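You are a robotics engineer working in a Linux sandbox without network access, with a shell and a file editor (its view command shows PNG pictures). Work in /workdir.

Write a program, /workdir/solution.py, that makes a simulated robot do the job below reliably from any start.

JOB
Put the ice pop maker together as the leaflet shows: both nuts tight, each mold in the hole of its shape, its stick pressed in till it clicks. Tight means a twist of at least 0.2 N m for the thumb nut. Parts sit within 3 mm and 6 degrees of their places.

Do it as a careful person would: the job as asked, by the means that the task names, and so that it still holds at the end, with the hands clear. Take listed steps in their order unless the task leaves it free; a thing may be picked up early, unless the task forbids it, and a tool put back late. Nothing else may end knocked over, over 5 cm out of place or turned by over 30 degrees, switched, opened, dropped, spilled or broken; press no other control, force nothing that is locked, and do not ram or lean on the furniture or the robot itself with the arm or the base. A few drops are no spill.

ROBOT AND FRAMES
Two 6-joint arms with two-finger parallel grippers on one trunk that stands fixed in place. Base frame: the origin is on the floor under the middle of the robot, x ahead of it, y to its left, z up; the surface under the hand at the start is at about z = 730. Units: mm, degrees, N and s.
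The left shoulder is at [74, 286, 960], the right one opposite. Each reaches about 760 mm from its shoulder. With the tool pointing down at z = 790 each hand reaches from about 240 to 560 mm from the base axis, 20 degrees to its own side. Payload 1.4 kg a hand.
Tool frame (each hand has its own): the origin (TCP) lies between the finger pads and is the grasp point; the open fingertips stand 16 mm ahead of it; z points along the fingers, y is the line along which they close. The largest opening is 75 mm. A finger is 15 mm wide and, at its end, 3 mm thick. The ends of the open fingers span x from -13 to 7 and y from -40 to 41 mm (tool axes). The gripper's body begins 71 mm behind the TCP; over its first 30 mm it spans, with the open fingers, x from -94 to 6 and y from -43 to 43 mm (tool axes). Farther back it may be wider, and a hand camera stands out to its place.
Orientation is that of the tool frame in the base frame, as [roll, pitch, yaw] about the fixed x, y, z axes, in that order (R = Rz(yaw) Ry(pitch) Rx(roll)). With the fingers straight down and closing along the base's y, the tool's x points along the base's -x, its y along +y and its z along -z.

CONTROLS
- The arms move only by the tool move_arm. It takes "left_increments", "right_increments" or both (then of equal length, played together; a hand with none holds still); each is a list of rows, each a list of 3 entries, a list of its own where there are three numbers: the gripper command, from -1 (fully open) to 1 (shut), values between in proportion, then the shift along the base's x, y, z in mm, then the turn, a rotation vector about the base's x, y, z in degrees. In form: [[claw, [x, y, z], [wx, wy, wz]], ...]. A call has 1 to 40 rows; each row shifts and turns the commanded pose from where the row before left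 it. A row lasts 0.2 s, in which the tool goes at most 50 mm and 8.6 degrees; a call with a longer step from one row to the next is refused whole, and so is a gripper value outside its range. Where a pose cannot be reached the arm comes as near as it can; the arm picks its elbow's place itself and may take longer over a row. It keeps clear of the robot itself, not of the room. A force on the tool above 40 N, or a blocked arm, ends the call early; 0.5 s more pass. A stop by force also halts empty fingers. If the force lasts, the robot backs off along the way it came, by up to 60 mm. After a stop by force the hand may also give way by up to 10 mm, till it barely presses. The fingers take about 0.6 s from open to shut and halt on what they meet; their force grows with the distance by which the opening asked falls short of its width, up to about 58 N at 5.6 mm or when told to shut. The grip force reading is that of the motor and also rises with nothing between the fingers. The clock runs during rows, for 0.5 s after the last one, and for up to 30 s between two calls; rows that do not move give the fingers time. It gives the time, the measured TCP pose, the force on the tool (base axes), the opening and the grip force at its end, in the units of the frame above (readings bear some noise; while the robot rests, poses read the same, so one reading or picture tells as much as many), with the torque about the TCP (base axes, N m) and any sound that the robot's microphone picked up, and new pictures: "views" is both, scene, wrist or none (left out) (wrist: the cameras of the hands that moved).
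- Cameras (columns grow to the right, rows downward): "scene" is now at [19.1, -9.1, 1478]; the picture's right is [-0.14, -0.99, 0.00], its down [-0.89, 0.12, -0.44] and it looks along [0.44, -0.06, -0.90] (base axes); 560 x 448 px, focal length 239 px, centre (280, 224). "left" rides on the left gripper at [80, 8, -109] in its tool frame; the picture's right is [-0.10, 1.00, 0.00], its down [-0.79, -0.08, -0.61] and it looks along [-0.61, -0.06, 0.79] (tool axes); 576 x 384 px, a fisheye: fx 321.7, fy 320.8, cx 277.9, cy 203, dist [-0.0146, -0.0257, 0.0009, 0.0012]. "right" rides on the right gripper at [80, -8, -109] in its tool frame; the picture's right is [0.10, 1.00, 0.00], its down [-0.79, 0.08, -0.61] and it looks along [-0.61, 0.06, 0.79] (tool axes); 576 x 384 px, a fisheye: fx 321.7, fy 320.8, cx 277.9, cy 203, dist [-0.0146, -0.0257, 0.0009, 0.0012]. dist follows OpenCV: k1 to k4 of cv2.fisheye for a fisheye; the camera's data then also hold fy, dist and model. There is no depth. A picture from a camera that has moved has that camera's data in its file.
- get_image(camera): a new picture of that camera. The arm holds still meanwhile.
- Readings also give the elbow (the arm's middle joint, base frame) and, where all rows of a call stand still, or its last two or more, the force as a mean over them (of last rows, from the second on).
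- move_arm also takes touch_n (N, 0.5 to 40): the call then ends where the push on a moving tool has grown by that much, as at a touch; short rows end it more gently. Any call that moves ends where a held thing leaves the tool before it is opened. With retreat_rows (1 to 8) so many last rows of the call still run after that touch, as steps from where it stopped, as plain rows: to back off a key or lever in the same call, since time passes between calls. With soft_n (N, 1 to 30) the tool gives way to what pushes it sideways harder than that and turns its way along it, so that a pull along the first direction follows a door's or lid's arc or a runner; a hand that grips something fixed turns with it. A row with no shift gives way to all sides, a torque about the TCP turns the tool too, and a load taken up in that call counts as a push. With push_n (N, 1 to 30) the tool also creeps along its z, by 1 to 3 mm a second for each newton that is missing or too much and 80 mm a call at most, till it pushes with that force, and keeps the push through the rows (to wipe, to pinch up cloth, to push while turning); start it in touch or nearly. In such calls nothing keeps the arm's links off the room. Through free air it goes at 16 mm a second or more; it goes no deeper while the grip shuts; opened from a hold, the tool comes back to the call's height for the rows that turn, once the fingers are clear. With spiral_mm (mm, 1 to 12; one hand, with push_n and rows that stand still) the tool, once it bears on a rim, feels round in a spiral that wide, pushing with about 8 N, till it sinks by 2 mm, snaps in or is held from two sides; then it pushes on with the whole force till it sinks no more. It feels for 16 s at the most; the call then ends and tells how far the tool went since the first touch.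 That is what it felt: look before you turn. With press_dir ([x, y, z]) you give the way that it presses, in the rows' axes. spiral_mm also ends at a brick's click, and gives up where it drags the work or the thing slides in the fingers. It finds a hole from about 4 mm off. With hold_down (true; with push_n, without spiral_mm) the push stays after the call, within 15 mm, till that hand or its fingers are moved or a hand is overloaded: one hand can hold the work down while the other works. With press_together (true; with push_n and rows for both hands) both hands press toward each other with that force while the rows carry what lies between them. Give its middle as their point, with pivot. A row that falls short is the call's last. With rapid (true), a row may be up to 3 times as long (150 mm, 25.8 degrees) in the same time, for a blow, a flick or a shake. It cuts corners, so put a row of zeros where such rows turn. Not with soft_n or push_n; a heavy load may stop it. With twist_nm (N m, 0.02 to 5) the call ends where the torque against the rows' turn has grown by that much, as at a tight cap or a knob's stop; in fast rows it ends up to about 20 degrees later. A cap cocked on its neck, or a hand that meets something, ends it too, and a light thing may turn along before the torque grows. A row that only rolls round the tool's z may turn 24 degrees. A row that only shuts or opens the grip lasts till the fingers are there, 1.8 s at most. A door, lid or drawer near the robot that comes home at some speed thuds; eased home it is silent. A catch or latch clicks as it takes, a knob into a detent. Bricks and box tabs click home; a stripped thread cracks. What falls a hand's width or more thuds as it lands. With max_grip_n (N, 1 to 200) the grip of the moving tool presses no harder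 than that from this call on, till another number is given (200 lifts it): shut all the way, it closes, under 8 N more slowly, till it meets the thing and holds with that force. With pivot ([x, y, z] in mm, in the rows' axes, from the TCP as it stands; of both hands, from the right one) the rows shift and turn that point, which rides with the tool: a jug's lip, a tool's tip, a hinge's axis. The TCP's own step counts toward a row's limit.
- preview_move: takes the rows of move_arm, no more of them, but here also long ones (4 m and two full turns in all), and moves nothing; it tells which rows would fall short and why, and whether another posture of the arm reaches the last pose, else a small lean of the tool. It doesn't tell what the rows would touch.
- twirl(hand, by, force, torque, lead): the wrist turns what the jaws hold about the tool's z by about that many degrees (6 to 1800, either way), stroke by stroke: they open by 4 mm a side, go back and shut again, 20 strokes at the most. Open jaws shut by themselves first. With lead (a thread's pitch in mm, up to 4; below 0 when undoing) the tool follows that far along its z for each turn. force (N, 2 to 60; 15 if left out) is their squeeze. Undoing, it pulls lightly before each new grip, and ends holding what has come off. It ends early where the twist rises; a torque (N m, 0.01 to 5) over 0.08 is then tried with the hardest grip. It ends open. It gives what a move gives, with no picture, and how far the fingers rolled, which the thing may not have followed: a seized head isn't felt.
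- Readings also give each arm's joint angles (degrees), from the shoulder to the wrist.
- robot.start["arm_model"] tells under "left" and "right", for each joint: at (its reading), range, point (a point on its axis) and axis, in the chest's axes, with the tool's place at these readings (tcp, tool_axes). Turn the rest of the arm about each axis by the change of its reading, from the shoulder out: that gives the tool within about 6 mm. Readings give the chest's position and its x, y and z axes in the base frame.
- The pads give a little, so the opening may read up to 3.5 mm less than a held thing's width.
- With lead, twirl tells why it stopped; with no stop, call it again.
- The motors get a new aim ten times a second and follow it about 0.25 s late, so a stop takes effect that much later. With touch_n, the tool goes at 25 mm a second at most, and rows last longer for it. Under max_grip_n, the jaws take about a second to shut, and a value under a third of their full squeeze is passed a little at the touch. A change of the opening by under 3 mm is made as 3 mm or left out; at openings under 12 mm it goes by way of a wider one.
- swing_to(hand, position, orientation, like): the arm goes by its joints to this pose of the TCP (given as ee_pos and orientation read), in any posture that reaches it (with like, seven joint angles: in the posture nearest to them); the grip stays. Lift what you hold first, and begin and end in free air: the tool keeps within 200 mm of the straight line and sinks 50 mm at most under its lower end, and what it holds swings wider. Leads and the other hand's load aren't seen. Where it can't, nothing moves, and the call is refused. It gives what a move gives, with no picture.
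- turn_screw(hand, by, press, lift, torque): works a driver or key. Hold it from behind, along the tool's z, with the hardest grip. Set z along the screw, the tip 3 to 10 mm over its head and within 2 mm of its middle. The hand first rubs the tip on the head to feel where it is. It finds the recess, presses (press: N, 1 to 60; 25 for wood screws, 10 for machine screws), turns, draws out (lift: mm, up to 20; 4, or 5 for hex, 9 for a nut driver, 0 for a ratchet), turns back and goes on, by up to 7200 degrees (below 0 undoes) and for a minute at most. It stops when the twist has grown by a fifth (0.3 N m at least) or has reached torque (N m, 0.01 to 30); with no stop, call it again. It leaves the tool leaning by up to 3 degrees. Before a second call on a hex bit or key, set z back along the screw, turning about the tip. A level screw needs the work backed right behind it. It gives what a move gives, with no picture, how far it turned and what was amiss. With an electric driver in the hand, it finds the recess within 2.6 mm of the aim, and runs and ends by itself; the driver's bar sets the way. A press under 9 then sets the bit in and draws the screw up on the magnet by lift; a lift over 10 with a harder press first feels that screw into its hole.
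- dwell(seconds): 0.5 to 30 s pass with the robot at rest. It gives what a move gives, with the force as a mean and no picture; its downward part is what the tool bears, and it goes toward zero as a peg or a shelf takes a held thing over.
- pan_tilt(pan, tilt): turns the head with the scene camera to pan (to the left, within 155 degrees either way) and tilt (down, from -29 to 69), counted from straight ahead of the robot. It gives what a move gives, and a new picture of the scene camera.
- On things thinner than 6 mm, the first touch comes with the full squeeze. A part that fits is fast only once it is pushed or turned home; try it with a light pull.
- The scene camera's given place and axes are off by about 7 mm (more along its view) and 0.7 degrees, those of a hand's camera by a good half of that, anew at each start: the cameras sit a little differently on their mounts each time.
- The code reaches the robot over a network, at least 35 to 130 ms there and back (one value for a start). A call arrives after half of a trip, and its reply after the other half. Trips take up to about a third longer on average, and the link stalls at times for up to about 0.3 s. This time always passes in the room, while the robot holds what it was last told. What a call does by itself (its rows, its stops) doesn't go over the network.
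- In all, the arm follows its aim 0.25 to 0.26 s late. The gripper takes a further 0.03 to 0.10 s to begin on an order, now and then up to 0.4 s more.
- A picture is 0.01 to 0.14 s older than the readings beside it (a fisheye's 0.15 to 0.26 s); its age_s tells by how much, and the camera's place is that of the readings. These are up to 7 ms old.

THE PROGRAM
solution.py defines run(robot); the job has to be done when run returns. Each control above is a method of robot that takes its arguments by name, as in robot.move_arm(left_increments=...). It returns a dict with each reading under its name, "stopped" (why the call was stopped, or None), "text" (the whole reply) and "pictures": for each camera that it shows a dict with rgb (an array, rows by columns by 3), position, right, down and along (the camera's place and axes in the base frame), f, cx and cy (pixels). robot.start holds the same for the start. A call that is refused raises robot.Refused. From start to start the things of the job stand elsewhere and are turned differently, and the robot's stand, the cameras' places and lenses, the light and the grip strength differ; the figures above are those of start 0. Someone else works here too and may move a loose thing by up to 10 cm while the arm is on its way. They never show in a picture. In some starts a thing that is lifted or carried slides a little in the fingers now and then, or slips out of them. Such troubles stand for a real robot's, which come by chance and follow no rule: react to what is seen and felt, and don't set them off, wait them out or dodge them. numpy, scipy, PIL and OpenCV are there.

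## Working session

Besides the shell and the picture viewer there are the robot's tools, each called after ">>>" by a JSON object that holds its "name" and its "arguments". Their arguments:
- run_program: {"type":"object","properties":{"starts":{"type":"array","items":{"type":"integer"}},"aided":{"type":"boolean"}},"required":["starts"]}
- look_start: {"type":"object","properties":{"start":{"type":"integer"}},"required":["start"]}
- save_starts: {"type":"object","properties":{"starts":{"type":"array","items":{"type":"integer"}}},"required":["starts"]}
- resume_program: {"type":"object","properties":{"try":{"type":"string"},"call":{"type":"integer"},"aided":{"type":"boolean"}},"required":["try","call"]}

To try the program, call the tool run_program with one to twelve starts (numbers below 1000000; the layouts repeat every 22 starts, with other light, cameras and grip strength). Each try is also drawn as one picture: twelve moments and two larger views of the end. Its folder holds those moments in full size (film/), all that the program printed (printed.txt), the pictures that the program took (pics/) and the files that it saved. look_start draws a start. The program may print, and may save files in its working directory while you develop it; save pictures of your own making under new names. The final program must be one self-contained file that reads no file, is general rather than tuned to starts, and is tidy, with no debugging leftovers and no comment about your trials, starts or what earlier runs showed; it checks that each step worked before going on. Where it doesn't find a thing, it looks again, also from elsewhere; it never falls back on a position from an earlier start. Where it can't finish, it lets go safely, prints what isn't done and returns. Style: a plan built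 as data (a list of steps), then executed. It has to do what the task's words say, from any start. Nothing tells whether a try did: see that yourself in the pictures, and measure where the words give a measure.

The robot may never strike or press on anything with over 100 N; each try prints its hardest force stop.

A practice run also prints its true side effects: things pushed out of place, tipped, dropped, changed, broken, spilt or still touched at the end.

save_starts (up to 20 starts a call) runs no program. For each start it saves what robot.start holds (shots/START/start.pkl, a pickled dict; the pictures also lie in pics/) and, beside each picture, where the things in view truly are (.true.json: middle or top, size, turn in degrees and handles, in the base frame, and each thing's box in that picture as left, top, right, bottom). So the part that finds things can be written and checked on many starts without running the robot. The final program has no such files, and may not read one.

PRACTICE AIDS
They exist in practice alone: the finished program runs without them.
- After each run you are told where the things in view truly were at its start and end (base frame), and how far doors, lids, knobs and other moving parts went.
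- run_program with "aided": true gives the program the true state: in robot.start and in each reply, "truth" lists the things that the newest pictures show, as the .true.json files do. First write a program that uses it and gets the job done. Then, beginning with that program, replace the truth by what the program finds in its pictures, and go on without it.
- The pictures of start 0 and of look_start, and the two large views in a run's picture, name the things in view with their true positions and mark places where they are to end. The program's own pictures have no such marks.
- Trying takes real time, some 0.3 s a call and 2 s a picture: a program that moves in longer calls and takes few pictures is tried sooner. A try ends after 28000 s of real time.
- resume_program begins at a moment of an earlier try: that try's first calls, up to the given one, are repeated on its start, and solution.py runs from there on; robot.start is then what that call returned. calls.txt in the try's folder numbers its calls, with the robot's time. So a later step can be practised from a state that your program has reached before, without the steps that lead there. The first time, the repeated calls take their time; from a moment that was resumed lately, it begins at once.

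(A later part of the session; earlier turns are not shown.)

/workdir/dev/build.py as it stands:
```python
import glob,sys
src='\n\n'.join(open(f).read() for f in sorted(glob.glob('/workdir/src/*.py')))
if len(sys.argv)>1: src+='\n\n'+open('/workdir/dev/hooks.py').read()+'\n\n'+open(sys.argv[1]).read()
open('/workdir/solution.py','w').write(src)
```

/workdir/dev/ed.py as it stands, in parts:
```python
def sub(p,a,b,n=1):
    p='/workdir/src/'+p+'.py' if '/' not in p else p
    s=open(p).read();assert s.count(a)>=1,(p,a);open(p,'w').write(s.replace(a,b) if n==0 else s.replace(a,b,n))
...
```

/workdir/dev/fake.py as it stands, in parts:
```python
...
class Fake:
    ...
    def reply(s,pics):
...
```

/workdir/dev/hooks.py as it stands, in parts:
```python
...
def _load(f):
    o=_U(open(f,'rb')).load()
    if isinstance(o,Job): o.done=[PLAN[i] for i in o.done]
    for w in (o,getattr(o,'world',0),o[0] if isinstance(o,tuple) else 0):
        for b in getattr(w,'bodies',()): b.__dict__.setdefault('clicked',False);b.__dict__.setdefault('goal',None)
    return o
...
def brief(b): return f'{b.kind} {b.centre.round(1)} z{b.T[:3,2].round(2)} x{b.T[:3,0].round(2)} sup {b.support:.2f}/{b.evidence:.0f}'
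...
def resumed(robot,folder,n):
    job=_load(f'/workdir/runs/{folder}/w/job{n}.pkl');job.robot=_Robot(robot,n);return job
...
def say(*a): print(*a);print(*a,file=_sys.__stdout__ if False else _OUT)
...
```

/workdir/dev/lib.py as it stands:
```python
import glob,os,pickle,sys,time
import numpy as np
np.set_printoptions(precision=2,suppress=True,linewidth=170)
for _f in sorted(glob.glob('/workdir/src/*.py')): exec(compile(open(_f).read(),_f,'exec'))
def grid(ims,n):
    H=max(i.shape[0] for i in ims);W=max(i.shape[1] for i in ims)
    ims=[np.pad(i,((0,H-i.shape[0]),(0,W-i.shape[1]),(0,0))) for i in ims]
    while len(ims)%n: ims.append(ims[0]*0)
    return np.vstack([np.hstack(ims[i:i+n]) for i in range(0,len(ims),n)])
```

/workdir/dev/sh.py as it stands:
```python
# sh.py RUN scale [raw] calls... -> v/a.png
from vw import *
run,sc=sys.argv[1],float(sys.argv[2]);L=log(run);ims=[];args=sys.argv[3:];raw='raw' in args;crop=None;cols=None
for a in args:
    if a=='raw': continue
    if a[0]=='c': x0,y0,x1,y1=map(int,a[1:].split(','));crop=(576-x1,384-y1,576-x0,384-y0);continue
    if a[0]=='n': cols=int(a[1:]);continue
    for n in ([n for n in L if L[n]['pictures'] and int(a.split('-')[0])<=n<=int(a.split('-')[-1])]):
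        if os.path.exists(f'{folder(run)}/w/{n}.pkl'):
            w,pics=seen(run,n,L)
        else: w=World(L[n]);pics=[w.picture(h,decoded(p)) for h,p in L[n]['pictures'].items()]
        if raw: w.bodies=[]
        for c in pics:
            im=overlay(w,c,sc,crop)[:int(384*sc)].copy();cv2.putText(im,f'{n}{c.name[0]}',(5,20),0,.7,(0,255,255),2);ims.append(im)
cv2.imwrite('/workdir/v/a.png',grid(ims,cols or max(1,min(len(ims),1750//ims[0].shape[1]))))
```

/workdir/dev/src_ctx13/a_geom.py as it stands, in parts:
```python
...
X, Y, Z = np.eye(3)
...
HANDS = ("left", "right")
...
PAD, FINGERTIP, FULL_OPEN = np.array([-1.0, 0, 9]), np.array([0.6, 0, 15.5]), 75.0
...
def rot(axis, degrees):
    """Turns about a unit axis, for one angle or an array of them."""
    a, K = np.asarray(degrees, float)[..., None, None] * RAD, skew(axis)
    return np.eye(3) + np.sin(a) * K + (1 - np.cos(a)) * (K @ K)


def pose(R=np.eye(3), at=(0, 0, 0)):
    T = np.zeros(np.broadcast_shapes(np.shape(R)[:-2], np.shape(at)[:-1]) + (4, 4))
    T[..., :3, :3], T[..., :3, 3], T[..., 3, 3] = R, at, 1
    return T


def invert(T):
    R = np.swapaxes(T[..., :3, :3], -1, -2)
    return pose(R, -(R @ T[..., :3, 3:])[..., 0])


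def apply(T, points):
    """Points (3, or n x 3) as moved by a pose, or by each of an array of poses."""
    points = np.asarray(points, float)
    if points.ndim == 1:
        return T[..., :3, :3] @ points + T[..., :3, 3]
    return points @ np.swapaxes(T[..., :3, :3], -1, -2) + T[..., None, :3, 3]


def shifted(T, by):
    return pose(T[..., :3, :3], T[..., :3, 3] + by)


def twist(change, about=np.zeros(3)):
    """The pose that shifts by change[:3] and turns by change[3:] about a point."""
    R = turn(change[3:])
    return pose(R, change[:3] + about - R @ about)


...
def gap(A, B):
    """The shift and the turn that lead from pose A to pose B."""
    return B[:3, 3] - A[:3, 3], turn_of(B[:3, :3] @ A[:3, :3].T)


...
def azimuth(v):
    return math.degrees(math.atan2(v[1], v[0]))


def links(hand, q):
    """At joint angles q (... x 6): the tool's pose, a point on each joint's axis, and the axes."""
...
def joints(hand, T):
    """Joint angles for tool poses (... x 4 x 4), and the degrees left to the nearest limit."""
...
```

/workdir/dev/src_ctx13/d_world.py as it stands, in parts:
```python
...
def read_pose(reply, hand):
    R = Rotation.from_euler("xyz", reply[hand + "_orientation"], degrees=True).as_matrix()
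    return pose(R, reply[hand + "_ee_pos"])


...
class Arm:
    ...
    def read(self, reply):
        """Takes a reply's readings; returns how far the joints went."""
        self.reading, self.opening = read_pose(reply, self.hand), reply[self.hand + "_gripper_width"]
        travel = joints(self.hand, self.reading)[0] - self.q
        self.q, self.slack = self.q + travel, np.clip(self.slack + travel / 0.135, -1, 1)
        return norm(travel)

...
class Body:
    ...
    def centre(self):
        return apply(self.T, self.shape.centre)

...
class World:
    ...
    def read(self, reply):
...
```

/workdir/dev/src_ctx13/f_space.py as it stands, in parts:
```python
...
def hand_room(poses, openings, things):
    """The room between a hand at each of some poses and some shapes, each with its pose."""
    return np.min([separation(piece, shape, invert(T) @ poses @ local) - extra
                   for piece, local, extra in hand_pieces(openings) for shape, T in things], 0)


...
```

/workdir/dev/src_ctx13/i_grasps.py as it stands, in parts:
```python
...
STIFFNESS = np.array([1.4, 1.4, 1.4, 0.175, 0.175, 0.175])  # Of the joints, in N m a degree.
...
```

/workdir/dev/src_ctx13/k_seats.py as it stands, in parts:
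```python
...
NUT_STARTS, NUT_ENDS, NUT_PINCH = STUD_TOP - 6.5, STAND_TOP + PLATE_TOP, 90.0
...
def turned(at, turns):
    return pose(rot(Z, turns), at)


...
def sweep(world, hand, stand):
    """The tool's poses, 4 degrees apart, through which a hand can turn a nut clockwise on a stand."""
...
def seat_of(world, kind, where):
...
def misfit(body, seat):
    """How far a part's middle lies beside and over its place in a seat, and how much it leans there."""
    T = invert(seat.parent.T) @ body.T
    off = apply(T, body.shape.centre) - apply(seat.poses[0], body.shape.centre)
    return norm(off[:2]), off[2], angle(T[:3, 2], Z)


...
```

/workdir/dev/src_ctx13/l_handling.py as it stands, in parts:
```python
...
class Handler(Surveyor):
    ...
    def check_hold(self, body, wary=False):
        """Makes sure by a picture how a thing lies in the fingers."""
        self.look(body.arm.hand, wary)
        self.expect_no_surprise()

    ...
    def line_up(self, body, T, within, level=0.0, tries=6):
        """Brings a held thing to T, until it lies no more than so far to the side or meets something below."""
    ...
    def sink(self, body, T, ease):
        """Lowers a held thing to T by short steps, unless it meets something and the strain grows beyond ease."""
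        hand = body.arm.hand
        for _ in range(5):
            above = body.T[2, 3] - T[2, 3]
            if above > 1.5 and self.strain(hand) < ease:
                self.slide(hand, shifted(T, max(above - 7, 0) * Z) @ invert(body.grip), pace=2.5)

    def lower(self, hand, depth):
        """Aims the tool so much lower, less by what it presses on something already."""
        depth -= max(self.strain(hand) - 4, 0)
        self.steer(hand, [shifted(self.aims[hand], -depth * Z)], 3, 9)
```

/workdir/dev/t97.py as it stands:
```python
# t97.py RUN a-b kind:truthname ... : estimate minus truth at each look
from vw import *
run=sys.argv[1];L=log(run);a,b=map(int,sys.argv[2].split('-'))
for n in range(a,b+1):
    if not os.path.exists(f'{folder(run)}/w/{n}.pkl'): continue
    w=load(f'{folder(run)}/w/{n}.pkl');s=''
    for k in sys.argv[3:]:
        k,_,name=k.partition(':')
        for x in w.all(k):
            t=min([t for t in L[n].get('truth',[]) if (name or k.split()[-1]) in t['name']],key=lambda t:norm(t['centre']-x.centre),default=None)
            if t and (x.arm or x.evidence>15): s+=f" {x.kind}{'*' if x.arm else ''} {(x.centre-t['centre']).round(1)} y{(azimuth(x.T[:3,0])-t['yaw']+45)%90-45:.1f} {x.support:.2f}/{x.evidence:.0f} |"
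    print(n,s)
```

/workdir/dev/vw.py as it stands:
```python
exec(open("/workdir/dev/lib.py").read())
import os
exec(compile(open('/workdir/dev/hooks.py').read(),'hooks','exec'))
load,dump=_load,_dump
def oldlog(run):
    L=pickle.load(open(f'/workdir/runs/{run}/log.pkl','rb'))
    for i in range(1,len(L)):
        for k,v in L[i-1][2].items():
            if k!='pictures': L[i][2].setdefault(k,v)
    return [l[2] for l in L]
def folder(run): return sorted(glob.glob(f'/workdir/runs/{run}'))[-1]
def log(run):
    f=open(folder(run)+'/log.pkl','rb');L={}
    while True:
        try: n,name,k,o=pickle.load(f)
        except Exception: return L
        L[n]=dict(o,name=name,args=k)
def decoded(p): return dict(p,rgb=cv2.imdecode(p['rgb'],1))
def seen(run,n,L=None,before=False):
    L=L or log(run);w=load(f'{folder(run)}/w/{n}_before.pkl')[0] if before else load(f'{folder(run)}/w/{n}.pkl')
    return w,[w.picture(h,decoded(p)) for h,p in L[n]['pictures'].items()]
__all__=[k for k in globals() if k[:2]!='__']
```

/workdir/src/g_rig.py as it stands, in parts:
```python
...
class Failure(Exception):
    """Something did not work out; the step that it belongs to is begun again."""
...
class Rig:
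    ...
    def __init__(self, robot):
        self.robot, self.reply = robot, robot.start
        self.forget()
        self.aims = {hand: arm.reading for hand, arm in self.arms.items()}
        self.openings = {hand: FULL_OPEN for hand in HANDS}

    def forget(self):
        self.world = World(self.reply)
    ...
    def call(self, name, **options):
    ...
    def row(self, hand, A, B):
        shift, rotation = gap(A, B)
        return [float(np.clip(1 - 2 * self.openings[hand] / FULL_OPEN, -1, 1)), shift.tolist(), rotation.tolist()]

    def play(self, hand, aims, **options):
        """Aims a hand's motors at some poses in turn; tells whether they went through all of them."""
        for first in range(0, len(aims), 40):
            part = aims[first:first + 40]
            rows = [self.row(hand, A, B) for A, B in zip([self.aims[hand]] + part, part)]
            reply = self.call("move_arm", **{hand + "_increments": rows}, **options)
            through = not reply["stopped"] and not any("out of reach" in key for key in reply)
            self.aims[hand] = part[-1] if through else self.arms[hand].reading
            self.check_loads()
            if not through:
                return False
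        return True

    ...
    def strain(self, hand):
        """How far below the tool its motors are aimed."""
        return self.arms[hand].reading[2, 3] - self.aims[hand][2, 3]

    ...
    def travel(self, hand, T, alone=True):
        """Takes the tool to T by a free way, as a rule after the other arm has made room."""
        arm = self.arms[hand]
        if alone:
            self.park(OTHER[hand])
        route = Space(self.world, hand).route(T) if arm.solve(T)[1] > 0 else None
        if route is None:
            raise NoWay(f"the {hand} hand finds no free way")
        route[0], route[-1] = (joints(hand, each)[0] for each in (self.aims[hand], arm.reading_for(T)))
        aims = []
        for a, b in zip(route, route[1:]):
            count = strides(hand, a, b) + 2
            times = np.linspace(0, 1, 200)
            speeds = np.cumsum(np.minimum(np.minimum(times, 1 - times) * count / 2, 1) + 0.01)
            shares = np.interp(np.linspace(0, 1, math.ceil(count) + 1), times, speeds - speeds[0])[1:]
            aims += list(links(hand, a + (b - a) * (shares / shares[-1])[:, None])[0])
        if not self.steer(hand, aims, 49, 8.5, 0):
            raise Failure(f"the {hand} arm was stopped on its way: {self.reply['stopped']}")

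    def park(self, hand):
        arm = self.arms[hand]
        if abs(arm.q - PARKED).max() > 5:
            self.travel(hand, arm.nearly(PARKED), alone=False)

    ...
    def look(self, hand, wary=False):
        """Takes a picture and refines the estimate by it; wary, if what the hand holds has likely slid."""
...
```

View /workdir/v/a.png

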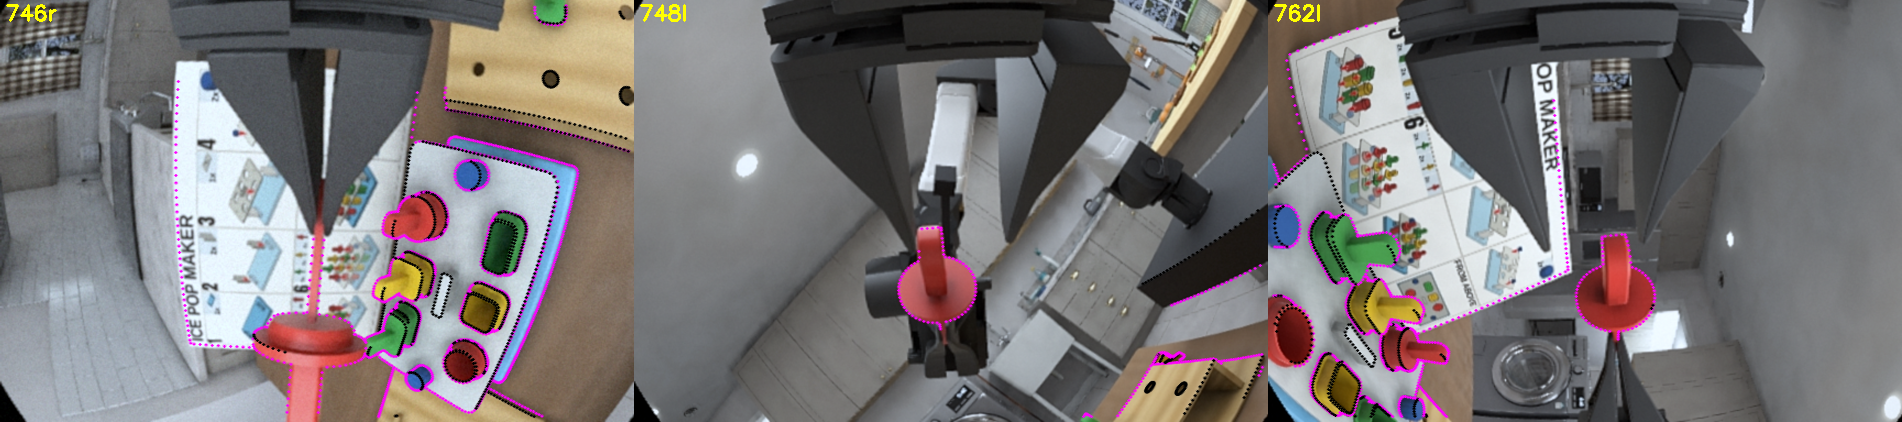

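```bash
cd /workdir/dev; cat > t98.py <<'EOF'
from vw import *
run='038_start40';L=log(run)
for n0 in (748,762,775):
    w=load(f'{folder(run)}/w/{n0}.pkl');a=w.arms['left'];r=w.arms['right'];st=r.load
    print(brief(st),'left q',a.q.round(),'right q',r.q.round())
    for n in range(n0,n0+6):
        w.read(L[n]);X=invert(st.T)@a.T;print(n,'pad',apply(X,PAD).round(1),'z',X[:3,2].round(2),'y',X[:3,1].round(2),'R',L[n]['right_ee_pos'],L[n]['right_wrist_force'],L[n]['left_wrist_force'],a.opening,hand_room(X[None],a.opening,[(st.shape,np.eye(4))]).round(1))
EOF
python3 t98.py; grep -n "^PAD\|FINGERTIP" ../src/a_geom.py
```

```text
round stick [ 392.   -93.9 1042.9] z[-0.3   0.92  0.24] x[-0.64 -0.38  0.67] sup 0.80/59 left q [ 33.  -5. 137. -36.  44. -50.] right q [ -2.  -1. 124.  16.  34.  87.]
748 pad [-21.6 -13.5 138.1] z [ 0.19  0.   -0.98] y [-0.01  1.    0.  ] R [402.7, -151.0, 1039.9] [1.2, 0.2, 0.0] [0.0, -0.1, 1.2] 34.3 [27.]
749 pad [ -8.2 -12.9 114.9] z [ 0.26 -0.01 -0.97] y [ 0.    1.   -0.02] R [402.7, -151.1, 1039.9] [0.5, -0.3, 0.0] [-0.4, 1.4, 0.4] 34.3 [1.6]
750 pad [ -8.  -12.5 112.3] z [ 0.24 -0.01 -0.97] y [-0.01  1.   -0.01] R [404.4, -153.5, 1039.5] [0.9, -1.5, 0.0] [-1.2, 3.0, 0.7] 34.3 [-0.9]
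751 pad [ -6.  -12.4 109.1] z [ 0.12  0.05 -0.99] y [-0.03  1.    0.04] R [415.6, -169.5, 1033.0] [1.4, -8.1, -0.6] [-1.2, 9.1, 0.7] 34.3 [-0.5]
752 pad [ -5.  -13.1 106.5] z [ 0.15  0.03 -0.99] y [-0.03  1.    0.02] R [424.6, -181.0, 1028.8] [1.5, -12.4, 0.1] [-3.8, 12.8, 1.0] 34.3 [-1.3]
753 pad [ -4.3 -13.2 105.9] z [ 0.15  0.03 -0.99] y [-0.05  1.    0.02] R [425.4, -182.5, 1028.7] [1.1, -12.9, -0.3] [-1.9, 15.1, -0.2] 34.3 [-1.5]
round stick [ 448.1   42.1 1039.6] z[-0.13  0.99 -0.02] x[-0.99 -0.13  0.06] sup 0.88/65 left q [  2.  16. 136. -64.  22.  93.] right q [ 28.   8. 138. -54.  80.  92.]
762 pad [ 17.  -10.9 138.6] z [-0.21 -0.01 -0.98] y [-0.01 -1.    0.01] R [444.8, -14.8, 1046.5] [-1.6, -0.9, 0.2] [-0.3, 0.1, 0.2] 34.3 [26.5]
763 pad [ 12.1  -6.3 114.1] z [-0.25 -0.   -0.97] y [ 0.01 -1.   -0.  ] R [444.8, -14.8, 1046.4] [-0.8, 0.3, -0.3] [0.0, 0.3, -0.4] 34.3 [5.3]
764 pad [  7.5  -2.9 106.2] z [-0.26  0.   -0.97] y [ 0.01 -1.   -0.  ] R [444.8, -14.8, 1046.4] [-0.5, 0.0, 0.1] [-0.4, 1.0, 0.2] 34.3 [8.6]
765 pad [-0.  -9.6 82.7] z [-0.26 -0.02 -0.97] y [ 0.02 -1.    0.01] R [444.8, -14.7, 1046.3] [-0.2, -0.2, 0.7] [-1.3, 0.2, -0.1] 34.3 [1.9]
766 pad [-0.6 -5.1 82.2] z [-0.26 -0.   -0.97] y [ 0. -1.  0.] R [444.7, -14.7, 1046.3] [-0.8, -0.1, 0.9] [-2.5, 0.8, 1.2] 34.3 [6.1]
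767 pad [-0.2 -5.3 81.3] z [-0.26 -0.   -0.97] y [ 0. -1.  0.] R [444.7, -14.7, 1046.3] [0.6, -1.2, -0.2] [-0.3, 0.2, -1.1] 34.3 [5.9]
round stick [ 365.3  -38.3 1014.7] z[-0.27  0.95  0.16] x[-0.54 -0.29  0.79] sup 0.84/61 left q [ 22.  -6. 156. -64.  33. -34.] right q [ 11.  -4. 126.  18.  48.  95.]
775 pad [-23.8 -12.2 146.1] z [ 0.19  0.02 -0.98] y [-0.02  1.    0.01] R [376.3, -93.4, 1016.9] [-0.9, 0.3, -1.1] [0.4, 0.4, 0.4] 34.3 [27.]
776 pad [ -9.4 -11.6 124.3] z [ 0.25 -0.02 -0.97] y [ 0.01  1.   -0.02] R [376.4, -93.4, 1017.0] [-0.2, 0.5, -1.2] [1.1, 0.4, 0.5] 34.3 [11.]
777 pad [ -7.2  -9.5 116.7] z [ 0.25 -0.01 -0.97] y [-0.01  1.   -0.01] R [376.4, -93.5, 1017.0] [0.0, 0.5, -1.2] [-2.8, 0.7, 0.5] 34.3 [3.4]
778 pad [ -0.6 -10.4  90.4] z [ 0.26 -0.01 -0.97] y [-0.02  1.   -0.01] R [376.4, -93.4, 1017.1] [0.7, 0.5, -1.4] [-1.2, 0.4, 0.3] 34.3 [1.2]
779 pad [ -4.7 -11.   90.9] z [ 0.25 -0.01 -0.97] y [-0.01  1.   -0.01] R [376.3, -93.4, 1017.1] [-0.7, -0.8, -0.7] [0.7, 0.0, -1.4] 34.3 [0.6]
780 pad [ -5.3 -10.9  91.8] z [ 0.24 -0.02 -0.97] y [-0.01  1.   -0.02] R [376.4, -93.5, 1017.1] [0.5, 0.3, -0.7] [-0.2, -0.1, 0.9] 34.3 [0.7]
34:PAD, FINGERTIP, FULL_OPEN = np.array([-1.0, 0, 9]), np.array([0.6, 0, 15.5]), 75.0
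```

```bash
cd /workdir/dev; cat > aims.py <<'EOF'
from vw import *
def aims_of(L):
    A={h:read_pose(L[0],h) for h in HANDS};out={}
    for n in sorted(L):
        if n:
            o=L[n]
            for h in HANDS:
                r=o['args'].get(h+'_increments')
                if r:
                    T=A[h].copy()
                    for _,s,wv in r: T=pose(Rotation.from_rotvec(wv,degrees=True).as_matrix()@T[:3,:3],T[:3,3]+s)
                    A[h]=T if not o['stopped'] and not any('out of reach' in k for k in o) else read_pose(o,h)
        out[n]=dict(A)
    return out
if __name__=='__main__':
    L=log(sys.argv[1]);A=aims_of(L);a,b=map(int,sys.argv[2].split('-'))
    for n in range(a,b+1):
        for h in HANDS:
            if h+'_increments' in L[n]['args']:
                R=read_pose(L[n],h);q=joints(h,R)[0]
                print(n,h[0],'q',q.round(1),'lag',(joints(h,A[n][h])[0]-q).round(2),'mm',gap(R,A[n][h])[0].round(1),L[n][h+'_joint angles'])
EOF
python3 aims.py 038_start40 747-751; python3 aims.py 038_start40 761-768;  python3 aims.py 038_start40 774-781; python3 aims.py 038_start26 935-944
```

```text
747 l q [ 32.9  -5.1 137.3 -36.2  43.7 -50.3] lag [-1.55  1.74 -3.31 -0.53 -4.18  1.48] mm [ 7.1 -3.  14.1] [32.9, -5.1, 0.0, 137.4, -36.2, 43.8, -50.3]
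748 l q [ 32.9  -5.1 137.4 -36.2  43.8 -50.3] lag [-1.58  1.73 -3.34 -0.5  -4.21  1.48] mm [ 7.2 -2.9 14.2] [32.9, -5.1, 0.0, 137.4, -36.3, 43.8, -50.3]
749 l q [ 35.4  -0.1 134.3 -41.2  42.4 -48.3] lag [-1.39  2.05 -4.07 -0.05 -4.03  1.95] mm [ 8.3 -4.6 14.2] [35.4, -0.1, 0.0, 134.3, -41.1, 42.4, -48.4]
750 l q [ 35.8   1.  133.1 -41.1  43.3 -47.6] lag [-1.28  1.98 -4.07  0.42 -3.43  1.86] mm [ 9.2 -4.6 13. ] [35.8, 1.0, 0.0, 133.2, -41.1, 43.3, -47.7]
751 l q [ 37.8   6.1 129.2 -41.5  48.4 -47.2] lag [ 0.25  1.89 -4.69 -0.19 -5.41  2.1 ] mm [ -4.6 -17.   20. ] [37.8, 6.1, 0.0, 129.3, -41.6, 48.5, -47.2]
761 l q [  2.   16.  135.8 -64.4  22.3  93.5] lag [ 0.41 -1.58 -0.35  0.97  2.32  1.81] mm [ 4.6 -1.7 11.1] [2.0, 15.9, 0.0, 135.8, -64.2, 22.3, 93.4]
762 l q [  1.9  15.9 135.8 -64.   22.3  93.3] lag [ 0.43 -1.48 -0.31  0.57  2.34  2.05] mm [ 4.6 -1.8 11.2] [2.0, 16.0, 0.0, 135.8, -64.2, 22.3, 93.4]
763 l q [  6.   16.1 134.7 -64.   28.4  95.2] lag [ 0.56 -2.   -1.39  2.56  3.18  1.44] mm [ 9.  -2.2 16.3] [6.0, 16.2, 0.0, 134.7, -64.1, 28.4, 95.3]
764 l q [  7.2  16.3 133.4 -62.8  30.3  95.2] lag [ 0.32 -2.05 -1.27  3.18  2.93  0.49] mm [ 8.5 -0.7 14.1] [7.2, 16.2, 0.0, 133.4, -62.7, 30.4, 95.2]
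765 l q [ 10.6  18.8 130.1 -60.2  33.6  93.9] lag [ 0.46 -1.41 -1.26  1.99  3.06  1.04] mm [ 9.  -1.8 13.1] [10.6, 18.8, 0.0, 130.1, -60.1, 33.6, 93.8]
766 l q [ 10.6  19.  129.9 -62.   33.7  94.6] lag [ 0.49 -1.96 -1.18  2.34  3.12  1.08] mm [ 8.  -1.8 16. ] [10.6, 19.0, 0.0, 129.9, -62.0, 33.6, 94.7]
767 l q [ 10.8  19.  129.9 -62.   33.8  94.7] lag [ 0.38 -2.3  -1.2   3.13  3.16  0.95] mm [ 8.2 -1.  16.5] [10.8, 19.0, 0.0, 129.9, -61.8, 33.8, 94.6]
768 l q [ 10.6  18.8 129.9 -61.2  34.3  94.7] lag [ 0.06 -2.28 -1.22  2.99  2.72  0.77] mm [ 8.3  1.  16.6] [10.5, 18.8, 0.0, 129.9, -61.2, 34.2, 94.6]
774 l q [ 22.   -5.6 156.4 -64.3  32.6 -34.2] lag [-1.5   1.34 -2.65 -2.64 -3.69  3.35] mm [ 5.2 -0.6 14.7] [22.1, -5.6, 0.0, 156.5, -64.3, 32.6, -34.3]
775 l q [ 22.1  -5.6 156.5 -64.3  32.6 -34.2] lag [-1.51  1.36 -2.67 -2.65 -3.69  3.35] mm [ 5.3 -0.6 14.7] [22.1, -5.6, 0.0, 156.5, -64.3, 32.6, -34.3]
776 l q [ 25.6  -1.2 153.1 -68.9  32.6 -32.1] lag [-1.17  1.92 -3.34 -2.86 -2.95  4.51] mm [ 7.4 -2.8 14.7] [25.7, -1.3, 0.0, 153.2, -68.9, 32.7, -32.1]
777 l q [ 27.   -0.3 152.  -69.2  34.6 -30.9] lag [-1.36  1.81 -3.32 -2.56 -3.04  4.19] mm [ 8.  -2.  14.6] [27.0, -0.2, 0.0, 152.0, -69.2, 34.6, -30.8]
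778 l q [ 31.7   2.8 148.4 -68.3  39.2 -31.1] lag [-1.59  1.35 -3.18 -1.19 -3.24  3.21] mm [ 8.2 -1.2 13.1] [31.7, 2.8, 0.0, 148.5, -68.4, 39.2, -31.1]
779 l q [ 31.1   3.  148.3 -67.4  38.7 -32.2] lag [-1.76  1.13 -3.1  -0.94 -3.54  3.3 ] mm [ 7.9 -0.1 13.1] [31.1, 3.0, 0.0, 148.3, -67.4, 38.7, -32.2]
780 l q [ 30.8   2.8 148.2 -66.7  38.2 -32.2] lag [-1.62  0.88 -2.95 -1.82 -3.31  3.77] mm [ 6.9 -0.3 16.6] [30.9, 2.8, 0.0, 148.2, -66.8, 38.2, -32.2]
781 l q [ 30.7   2.7 148.3 -67.2  38.4 -31.8] lag [-1.59  1.04 -2.96 -2.05 -3.12  3.75] mm [ 7.5 -0.5 16.4] [30.8, 2.7, 0.0, 148.2, -67.2, 38.4, -31.8]
935 r q [  1.5  38.6  73.5  70.4 104.7  87.5] lag [ 0.68  1.11 -2.77  1.56  1.28  1.83] mm [6.7 1.4 4. ] [1.5, 38.6, 0.0, 73.5, 70.5, 104.8, 87.6]
936 r q [  1.5  38.7  73.4  70.6 104.8  87.6] lag [ 0.62  0.99 -2.63  1.42  1.18  1.74] mm [6.7 1.3 4.2] [1.5, 38.7, 0.0, 73.5, 70.5, 104.8, 87.6]
937 r q [  1.   41.1  73.7  67.7 105.7  88.6] lag [ 0.68  0.9  -1.8   1.15  1.64  1.97] mm [4.3 0.3 1.3] [1.0, 41.0, 0.0, 73.9, 67.7, 105.7, 88.7]
938 r q [  1.1  41.2  76.1  65.8 105.9  88.6] lag [ 0.86  0.98 -2.24  1.66  1.82  2.03] mm [4.5 1.1 2.6] [1.1, 41.2, 0.0, 76.1, 65.9, 106.0, 88.6]
939 r q [ -0.1  42.3  79.8  60.8 106.3  87.7] lag [ 0.65  1.31 -2.53  1.94  1.65  1.72] mm [ 4.4 -0.1  1.3] [-0.1, 42.3, 0.0, 79.8, 60.8, 106.3, 87.6]
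940 r q [  0.1  43.   78.9  62.1 106.2  87.9] lag [ 0.9   0.85 -2.31  1.44  1.32  1.58] mm [6.1 2.8 3.5] [0.1, 42.9, 0.0, 79.0, 62.0, 106.2, 87.8]
941 r q [  0.2  42.9  78.9  61.3 106.   87.4] lag [ 0.98  0.31 -2.3   1.43  1.26  1.69] mm [7.4 3.6 7.3] [0.3, 42.9, 0.0, 79.0, 61.2, 106.0, 87.4]
942 r q [  0.4  42.9  78.8  61.5 106.   87.6] lag [ 0.96  0.01 -2.18  1.6   1.37  1.85] mm [6.7 3.1 9. ] [0.3, 42.8, 0.0, 78.8, 61.5, 105.9, 87.6]
943 r q [  0.4  42.7  78.8  61.6 106.   87.6] lag [ 0.96 -0.06 -2.17  1.65  1.48  1.98] mm [6.7 2.9 9.6] [0.4, 42.7, 0.0, 78.8, 61.6, 105.9, 87.6]
944 r q [  3.5  38.6  66.2  79.5 105.9  90.6] lag [ 0.75  1.29 -4.34  2.79  1.32  2.11] mm [7.2 2.1 9.6] [3.4, 38.6, 0.0, 66.2, 79.5, 105.9, 90.6]
```

```bash
cd /workdir/dev; cat > t99.py <<'EOF'
from aims import *
for run in sys.argv[1:]:
    L=log(run);A=aims_of(L);ev={h:0 for h in HANDS};S=collections.defaultdict(list)
    for n in sorted(L):
        if not n: continue
        for h in HANDS:
            r=L[n]['args'].get(h+'_increments')
            if not r: continue
            if L[n]['stopped'] or any('out of reach' in k for k in L[n]): ev[h]=n
            elif L[n]['pictures'] and len(L[n-1]['args'].get(h+'_increments',[]))>10:
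                R=read_pose(L[n],h);S[h,ev[h]].append(np.concatenate(gap(R,A[n][h])).tolist()+(R[:3,:3].T@gap(R,A[n][h])[1]).tolist())
    for (h,e),v in sorted(S.items()):
        v=np.array(v);print(run[4:],h[0],e,(L[e]['stopped'] or 'oor')[28:70] if e else '',len(v),'mm',v[:,:3].mean(0).round(1),v[:,:3].std(0).round(1),'tool rot',v[:,6:].mean(0).round(1),v[:,6:].std(0).round(1))
    del L
EOF
python3 t99.py 038_start26 038_start40 038_start24 038_start29 037_start69 038_start42| cut -c1-200; python3 - <<'EOF'
from vw import *
L=log('038_start40');print(L[726]['text'][:1500])
EOF
```

```text
start26 l 0  8 mm [ 0.6 -0.5 -1.5] [1.1 1.3 2.2] tool rot [-0.  -0.2  0.3] [0.3 0.4 0.2]
start26 l 315 ): the torque grew by the amount asked; th 17 mm [-1.8  0.2 -0.2] [2.3 1.2 2. ] tool rot [-0.1  0.1  0.7] [0.3 0.3 0.3]
start26 r 0  11 mm [-0.1 -1.2 -2. ] [1.2 1.2 1.3] tool rot [-0.1  0.   0.1] [0.3 0.2 0.3]
start26 r 213 ): the torque grew by the amount asked; th 10 mm [-0.2  0.5 -1.8] [1.2 1.  1.8] tool rot [ 0.4 -0.4  0.7] [0.2 0.2 0.2]
start26 r 736 ): the arm was blocked; the commanded pose 22 mm [5.5 2.9 4.8] [1.4 1.  1.5] tool rot [-0.2 -1.5  0.9] [0.3 0.2 0.4]
start40 l 0  6 mm [ 0.9 -0.2 -0.8] [1.1 1.5 2.1] tool rot [-0.  -0.2  0.3] [0.2 0.4 0.5]
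start40 l 301 ): the torque grew by the amount asked; th 10 mm [-0.   1.3 -2.6] [2.  1.3 1.4] tool rot [ 0.1 -0.1  0.4] [0.4 0.1 0.3]
start40 l 726 : the arm was blocked (hand on something o 4 mm [ 6.3 -1.7 12.6] [1.4 0.8 1.9] tool rot [ 0.5 -2.5 -0.4] [0.3 0.4 0.5]
start40 l 947 : the force on the tool passed its limit a 3 mm [4.4 0.2 1.2] [1.9 0.2 1.7] tool rot [ 0.1 -1.  -0.1] [0.2 0.2 0.2]
start40 r 0  9 mm [-1.1 -0.5 -0.7] [1.2 0.9 1.6] tool rot [ 0.1 -0.2 -0. ] [0.2 0.2 0.3]
start40 r 190 d): the torque grew by the amount asked; t 12 mm [-3.5  0.7 -2.2] [1.1 1.6 1.1] tool rot [-0.3  0.4  0.7] [0.3 0.3 0.3]
start40 r 684 ): the arm was blocked; the commanded pose 11 mm [-0.1  1.1  6.1] [2.2 1.5 1.9] tool rot [-0.2 -1.   0.8] [0.2 0.2 0.3]
start24 l 0  8 mm [ 0.7 -1.4  0.2] [1.3 1.7 2.5] tool rot [-0.2 -0.1  0.1] [0.2 0.4 0.4]
start24 l 420 ): the torque grew by the amount asked; th 17 mm [ 0.9 -0.6 -1.3] [1.  1.4 1.7] tool rot [-0.1  0.1  1. ] [0.2 0.3 0.3]
start24 r 0  12 mm [ 0.8 -0.2 -0.9] [1.2 1.4 1.7] tool rot [0.1 0.  0.1] [0.3 0.3 0.3]
start24 r 254 d): the torque grew by the amount asked; t 23 mm [-0.4  1.8  0.2] [1.3 1.7 2.2] tool rot [-0.2 -0.2  0.4] [0.3 0.4 0.3]
start29 l 0  14 mm [ 0.1 -0.9  0.9] [0.9 1.5 2.7] tool rot [-0.1 -0.2  0.2] [0.3 0.6 0.4]
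start29 r 0  13 mm [-0.8 -0.7 -1.4] [1.3 0.6 1.5] tool rot [ 0.1 -0.2 -0.1] [0.3 0.3 0.3]
start29 r 273 d): the torque grew by the amount asked; t 2 mm [-1.6  0.9  0.1] [0.3 0.1 1.8] tool rot [-0.1  0.4  1. ] [0.  0.1 0.3]
start29 r 346 d): the torque grew by the amount asked; t 27 mm [ 1.1 -0.5 -1.7] [1.1 1.5 1.4] tool rot [0.  0.2 0.8] [0.3 0.3 0.3]
start69 l 0  8 mm [ 0.2 -1.4 -0.6] [1.1 1.3 2.9] tool rot [-0.1 -0.2  0.2] [0.3 0.3 0.3]
start69 l 549 : the torque grew by the amount asked; the 15 mm [ 0.1 -2.  -0.2] [1.4 1.4 1.8] tool rot [0.2 0.3 0.9] [0.4 0.2 0.2]
start69 r 0  17 mm [-0.3 -0.3 -1.7] [1.  1.4 1.8] tool rot [ 0.1 -0.   0.1] [0.2 0.4 0.3]
start69 r 303 d): the torque grew by the amount asked; t 21 mm [-1.6 -0.  -2.3] [1.3 1.5 2.3] tool rot [-0.  -0.1  1.5] [0.3 0.3 0.4]
start42 l 0  17 mm [-1.9 -1.5 -0.6] [1.2 1.1 2.2] tool rot [ 0.  -0.2  0.2] [0.3 0.4 0.3]
start42 r 0  12 mm [-1.  -1.3 -0.2] [1.7 1.1 1.5] tool rot [ 0.  -0.  -0.1] [0.2 0.3 0.2]
start42 r 578 d): the torque grew by the amount asked; t 2 mm [-1.8  0.3 -1.7] [1.1 0.5 0.3] tool rot [-0.1  0.2  0.3] [0.2 0.1 0.3]
start42 r 652 d): the torque grew by the amount asked; t 27 mm [-1.7  1.2 -1.3] [1.4 1.1 1.8] tool rot [0.2 0.3 0.9] [0.2 0.3 0.3]
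time: 1440.0
left_ee_pos: [480.7, 44.6, 873.0]
left_orientation: [-178.3, 16.9, 179.5]
left_wrist_force: [-0.4, 0.3, 6.9]
left_mean force: [3.1, -0.25, 29.27]
left_torque: [0.13, 0.08, 0.02]
left_gripper_width: 28.1
left_grip_force: 0.3
left_joint angles: [31.1, 47.2, 0.0, 61.9, 55.5, 97.0, 29.4]
left_elbow: [242.9, 190.0, 1138.8]
right_ee_pos: [182.4, -501.2, 1054.4]
right_orientation: [-180.0, 12.4, 122.5]
right_wrist_force: [-0.5, 0.6, -0.8]
right_mean force: [0.37, -0.48, -0.29]
right_torque: [0.03, -0.03, -0.01]
right_gripper_width: 32.0
right_grip_force: 0.1
right_joint angles: [-58.6, -7.3, 0.0, 93.4, 81.5, 89.8, -1.1]
right_elbow: [53.0, -288.0, 1222.0]
left joints allow a turn about the tool's z of: [150.0, -90.0]
chest position: [0.0, 0.0, 960.1]
chest axes: [[1.0, 0.0, 0.0001], [0.0, 1.0, 0.0], [-0.0001, 0.0, 1.0]]
head pan, tilt: [0.1, 60.1]
stops so far: 3
stopped in row 5 (left hand): the arm was blocked (hand on something outside); the commanded pose is now the measured one
```

```bash
cd /workdir/dev; cat > t99.py <<'EOF'
from aims import *
for run in sys.argv[1:]:
    L=log(run);A=aims_of(L);ev={h:0 for h in HANDS};S=collections.defaultdict(list)
    for n in sorted(L):
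        if not n: continue
        for h in HANDS:
            r=L[n]['args'].get(h+'_increments')
            if not r: continue
            if L[n]['stopped'] or any('out of reach' in k for k in L[n]): ev[h]=n
            elif L[n]['pictures'] and len(L[n-1]['args'].get(h+'_increments',[]))>10:
                R=read_pose(L[n],h);S[h,ev[h]].append(np.concatenate(gap(R,A[n][h])).tolist()+(R[:3,:3].T@gap(R,A[n][h])[1]).tolist())
    for (h,e),v in sorted(S.items()):
        if not e: continue
        v=np.array(v);R=read_pose(L[e],h);q=joints(h,R)[0];T,pts,axes=links(h,q)
        F,M=np.array(L[e][h+'_wrist_force']),np.array(L[e][h+'_torque'])
        d=(np.cross(axes,T[:3,3]-pts)@F/1000+axes@M)/STIFFNESS
        s,r=gap(R,links(h,q+d)[0])
        print(run[4:],h[0],e,(L[e]['stopped'] or 'oor')[32:50],len(v),'seen',v[:,:3].mean(0).round(0),v[:,6:].mean(0).round(1),'F',F,'pred',s.round(0),(R[:3,:3].T@r).round(1))
    del L
EOF
python3 t99.py $(ls ../runs | grep -E '^03[78]') | cut -c1-200 | grep -v "torque g"; python3 t99.py 038_start24 038_start29 | cut -c1-200
```

```text
start41 r 753 he arm was blocked 10 seen [ 6. -1.  9.] [ 0.2 -1.7  0.3] F [-1.4 -0.5  1.4] pred [-4. -1.  2.] [ 0.2  0.6 -0.9]
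start26 r 736 he arm was blocked 22 seen [5. 3. 5.] [-0.2 -1.5  0.9] F [0.9 1.3 1.9] pred [ 9. 13. 17.] [-2.6 -2.8  3. ]
start27 r 218 he held thing left 12 seen [-1. -1. -4.] [0.  0.8 1.6] F [-1.3  0.6  0.7] pred [-9.  4.  3.] [ 0.2  2.2 -0. ]
start40 l 726 e arm was blocked  4 seen [ 6. -2. 13.] [ 0.5 -2.5 -0.4] F [-0.4  0.3  6.9] pred [ 6. -2. 24.] [ 1.1 -2.8 -0.3]
start40 l 947 e force on the too 3 seen [4. 0. 1.] [ 0.1 -1.  -0.1] F [ 0.  -0.2  2.6] pred [ 6. -5. 11.] [ 1.4 -1.9 -0.4]
start40 r 684 he arm was blocked 11 seen [-0.  1.  6.] [-0.2 -1.   0.8] F [1.  0.1 0.2] pred [6. 1. 6.] [-0.2 -1.5  1.2]
start24 l 420 he torque grew by  17 seen [ 1. -1. -1.] [-0.1  0.1  1. ] F [-1.7  2.  -1.5] pred [-13.  13.  -4.] [2.3 4.1 0.2]
start24 r 254 the torque grew by 23 seen [-0.  2.  0.] [-0.2 -0.2  0.4] F [-1.4  0.4  0.1] pred [-10.  -1.  -0.] [-0.1  2.3  0.9]
start29 r 273 the torque grew by 2 seen [-2.  1.  0.] [-0.1  0.4  1. ] F [-0.5  0.3  0. ] pred [-4.  1. -0.] [0.2 1.  1.1]
start29 r 346 the torque grew by 27 seen [ 1. -0. -2.] [0.  0.2 0.8] F [-3.5 -0.5 -0.3] pred [-23.  -9.  -2.] [3.  5.  0.3]
```

```bash
cd /workdir/dev; cat > e1.py <<'EOF'
from ed import *
sub('g_rig','''        self.openings = {hand: FULL_OPEN for hand in HANDS}
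''','''        self.openings = {hand: FULL_OPEN for hand in HANDS}
        self.trips = {hand: 9 for hand in HANDS}
''')
sub('g_rig','''            self.aims[hand] = part[-1] if through else self.arms[hand].reading
''','''            self.aims[hand] = part[-1] if through else self.arms[hand].reading
            self.trips[hand] *= through
''')
sub('g_rig','''            raise Failure(f"the {hand} arm was stopped on its way: {self.reply['stopped']}")
''','''            raise Failure(f"the {hand} arm was stopped on its way: {self.reply['stopped']}")
        # A stop leaves the motors' aim unknown; it is where the tool comes to rest, on average, after a free trip.
        self.trips[hand] += 1
        aim = self.aims[hand]
        self.aims[hand] = twist(np.concatenate(gap(aim, arm.reading)) / self.trips[hand], aim[:3, 3]) @ aim
''')
EOF
PYTHONPATH=. python3 e1.py; python3 calls.py 038_start30 360-373; python3 tr.py 038_start30 355-392 nut; python3 t97.py 038_start30 360-366 nut; python3 sh.py 038_start30 2 c130,40,450,330 n3 362 364; sed -n 1,60p ../src/a_geom.py
```

```text
360 r 2 c0.02 d [0. 0. 0.] w [0. 0. 0.] -> [312.2, 26.3, 758.5] F [-0.5, -1.1, 1.3] op 36.9   
361 r 9 c0.02 d [-8.5  1.3 55.5] w [ 0.6 -0.3 -0.1] -> [304.0, 26.1, 805.1] F [-0.1, -1.4, -0.3] op 36.9   
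362 r 1 c0.02 d [0. 0. 0.] w [0. 0. 0.] -> [303.9, 26.2, 805.0] F [0.2, -0.3, -0.7] op 36.9 P  
363 r 39 c0.02 d [-116.9 -530.   254. ] w [  19.9   48.5 -225.1] -> [188.1, -501.4, 1061.9] F [1.7, -1.6, 2.5] op 36.9   
364 l 31 c-0.28 d [ 127.9 -488.1 -253.8] w [  20.2   17.1 -183.8] -> [316.9, 12.8, 812.6] F [-0.5, 1.0, 0.7] op 47.5   
365 l 1 c-0.28 d [0. 0. 0.] w [0. 0. 0.] -> [316.5, 12.5, 812.6] F [-0.5, 0.2, 1.4] op 47.5 P  
366 l 4 c-0.28 d [ -3.1  -1.  -28.1] w [ 1.3 -0.3 -2.2] -> [311.4, 11.6, 782.9] F [-0.7, -0.4, -0.1] op 47.5   
367 l 2 c-0.28 d [ 3.2  1.9 -4.9] w [ 0.1 -0.5  0.8] -> [313.8, 12.5, 777.7] F [-0.4, -1.0, -0.8] op 47.5   
368 l 7 c-0.28 d [  1.7   1.8 -26.4] w [-0.1  0.3  1. ] -> [315.9, 14.7, 752.0] F [-0.9, -0.5, 0.5] op 47.5   
369 l 2 c-0.28 d [-2.7 -3.3  1.7] w [ 0.1  0.4 -0.7] -> [313.9, 13.7, 753.0] F [-1.0, 1.0, 0.5] op 47.5   
370 l 2 c1.00 d [0. 0. 0.] w [0. 0. 0.] -> [313.1, 12.9, 751.9] F [-0.1, 0.3, 0.7] op 0.0   
371 l 1 c1.00 d [1.1 0.6 1.2] w [-0.   0.2 -0. ] -> [313.6, 13.8, 751.9] F [-0.3, -0.2, -0.4] op 0.0   
372 l 2 c0.63 d [0. 0. 0.] w [0. 0. 0.] -> [313.4, 13.7, 752.0] F [-0.3, 0.2, -0.5] op 14.0   
373 l 15 c0.63 d [-4.2 -2.7 93.5] w [-0.3 -0.2 -0.1] -> [310.3, 12.0, 843.6] F [0.3, -0.6, 0.2] op 14.0   
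356 thumb nut [457, -81, 834] y66 t0; thumb nut [318, 14, 772] y-9 t3
362 thumb nut [317, 14, 739] y-9 t0
377 thumb nut [307, -62, 739] y-12 t0
362  nut [-2.2  1.3 -0.5] y-29.2 0.74/45 |
365  nut [-2.5  1.6 -0.5] y-30.7 0.73/48 |
"""Assembles the ice pop maker: stands, plate, nuts, molds and sticks, in the leaflet's order.

Every picture refines one estimate of the arms' errors and of the parts' poses, by fitting models
of the parts to their edges. Grasps and paths are chosen against that estimate.
Units are mm, degrees and N; a pose is a 4 x 4 matrix.
"""
import collections
import contextlib
import copy
import functools
import itertools
import math

import cv2
import numpy as np
from scipy.sparse import coo_matrix
from scipy.sparse.csgraph import dijkstra
from scipy.spatial import ConvexHull, cKDTree
from scipy.spatial.distance import cdist
from scipy.spatial.transform import Rotation

# ------------------------------------------------------------------ poses and arm kinematics

RAD = math.pi / 180
X, Y, Z = np.eye(3)
DOWN = np.diag([-1.0, 1.0, -1.0])
HANDS = ("left", "right")
SIDE = {"left": -1, "right": 1}
OTHER = {"left": "right", "right": "left"}
ARM_FOOT = {hand: np.array([60.0, -300.0 * side, 960.0]) for hand, side in SIDE.items()}
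JOINT_RANGE = np.array([[-148, 173], [-55, 118], [2, 173], [-88, 88], [2, 178], [-118, 118]], float)
UPPER_ARM, FOREARM, WRIST = 264.0, np.array([245.0, 0.0, 60.0]), 74.0
WRIST_TO_TCP = np.array([44.0, 0.0, 166.3])
PAD, FINGERTIP, FULL_OPEN = np.array([-1.0, 0, 9]), np.array([0.6, 0, 15.5]), 75.0


def norm(v):
    return np.sqrt(np.einsum("...i,...i", v, v))


def unit(v):
    return v / np.maximum(norm(v), 1e-12)[..., None]


def skew(v):
    return np.array([[0.0, -v[2], v[1]], [v[2], 0.0, -v[0]], [-v[1], v[0], 0.0]])


def turn(rotation_vector):
    return cv2.Rodrigues(np.asarray(rotation_vector, float) * RAD)[0]


def turn_of(R):
    return Rotation.from_matrix(R).as_rotvec(degrees=True)


def rot(axis, degrees):
    """Turns about a unit axis, for one angle or an array of them."""
    a, K = np.asarray(degrees, float)[..., None, None] * RAD, skew(axis)
    return np.eye(3) + np.sin(a) * K + (1 - np.cos(a)) * (K @ K)
```

View /workdir/v/a.png

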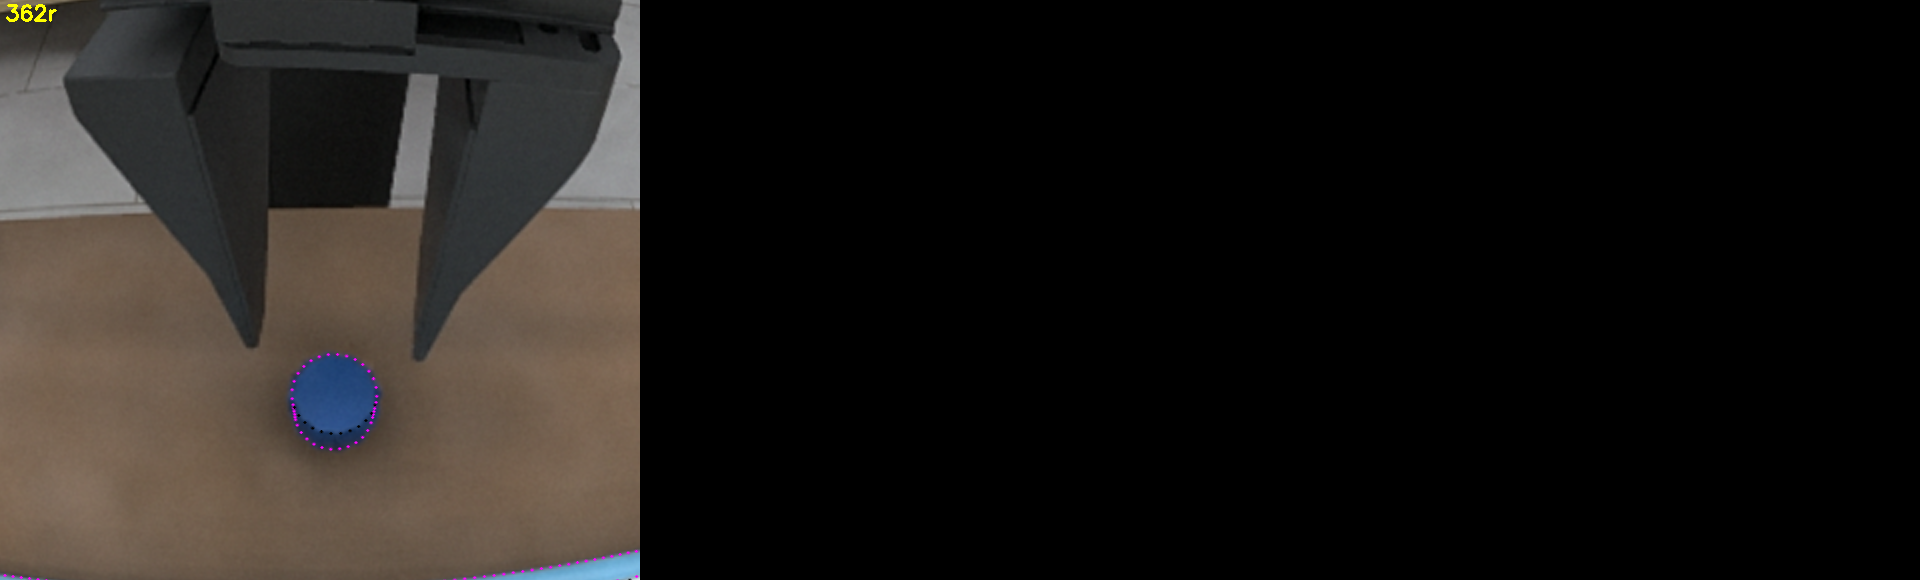

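```bash
cd /workdir/dev; ls ../runs/038_start30/w | grep job | sort -V | head -8 | tr '\n' ' '; python3 - <<'EOF'
from aims import *
L=log('038_start30');A=aims_of(L);pickle.dump(A[188],open('/workdir/dev/aims188.pkl','wb'))
EOF
cat > x24.py <<'EOF'
@guarded
def run(robot):
    job=resumed(robot,'038_start30',JOBN);job.robot.n=188
    job.world=_load('/workdir/runs/038_start30/w/188.pkl');job.arms=job.world.arms;job.trips={h:9 for h in HANDS}
    job.aims=_pickle.load(open('/workdir/dev/aims188.pkl','rb'));job.openings['right']=0;hand='right'
    w=job.world;arm=job.arms[hand];nut=arm.load;seat=seat_of(w,'nut','right');stand=seat.parent
    poses=sweep(w,hand,stand);T=turned(NUT_STARTS*Z,azimuth((invert(stand.T)@poses[1]@nut.grip)[:3,0]))
    over=lambda h:shifted(stand.T@T,h*Z)
    job.travel(hand,over(20.5)@invert(nut.grip))
    rng=np.random.default_rng(int(_time.time()))
    for k in range(6):
        job.line_up(nut,over(15),2);job.check_hold(nut)
        off=rot(Z,rng.uniform(0,360))@X*2.0
        job.line_up(nut,shifted(over(9.5),off),0.7);ease=job.strain(hand)+4
        job.sink(nut,shifted(over(-1),off),ease);say('rim',np.round(misfit(nut,seat),1),job.reply['right_wrist_force'],job.robot.t)
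        if misfit(nut,seat)[1]>3.5:
            r=job.call('move_arm',right_increments=[job.row(hand,job.aims[hand],job.aims[hand])]*2,push_n=3,spiral_mm=4,press_dir=[0,0,-1])
            say('  spiral',np.round(misfit(nut,seat),1),r['right_wrist_force'],job.robot.t,r['text'].split('\n')[-2:])
            job.aims[hand]=arm.reading
        job.look(hand);say('  seen',np.round(misfit(nut,seat),1),[(t['name'],t['centre'],t['tilt']) for t in job.reply.get('truth',[]) if 'nut' in t['name'] or 'base' in t['name'] or 'plate' in t['name']])
        z=nut.centre[2];job.lower(hand,-16);job.look(hand);say('  lifted',round(nut.centre[2]-z,1),job.reply['right_wrist_force'],[(t['name'],t['centre'],t['tilt']) for t in job.reply.get('truth',[]) if 'nut' in t['name'] or 'plate' in t['name']])
        if nut.centre[2]-z<6: break
EOF
```

```text
job0.pkl job26.pkl job70.pkl job128.pkl job153.pkl job176.pkl job340.pkl job390.pkl 
```

```bash
cd /workdir/dev; sed -i 's/JOBN/176/' x24.py; python3 build.py /workdir/dev/x24.py; ls ../runs/038_start30 | head
```

```text
calls.txt
film
film.png
log.pkl
out.txt
pics
printed.txt
solution.py
w
```

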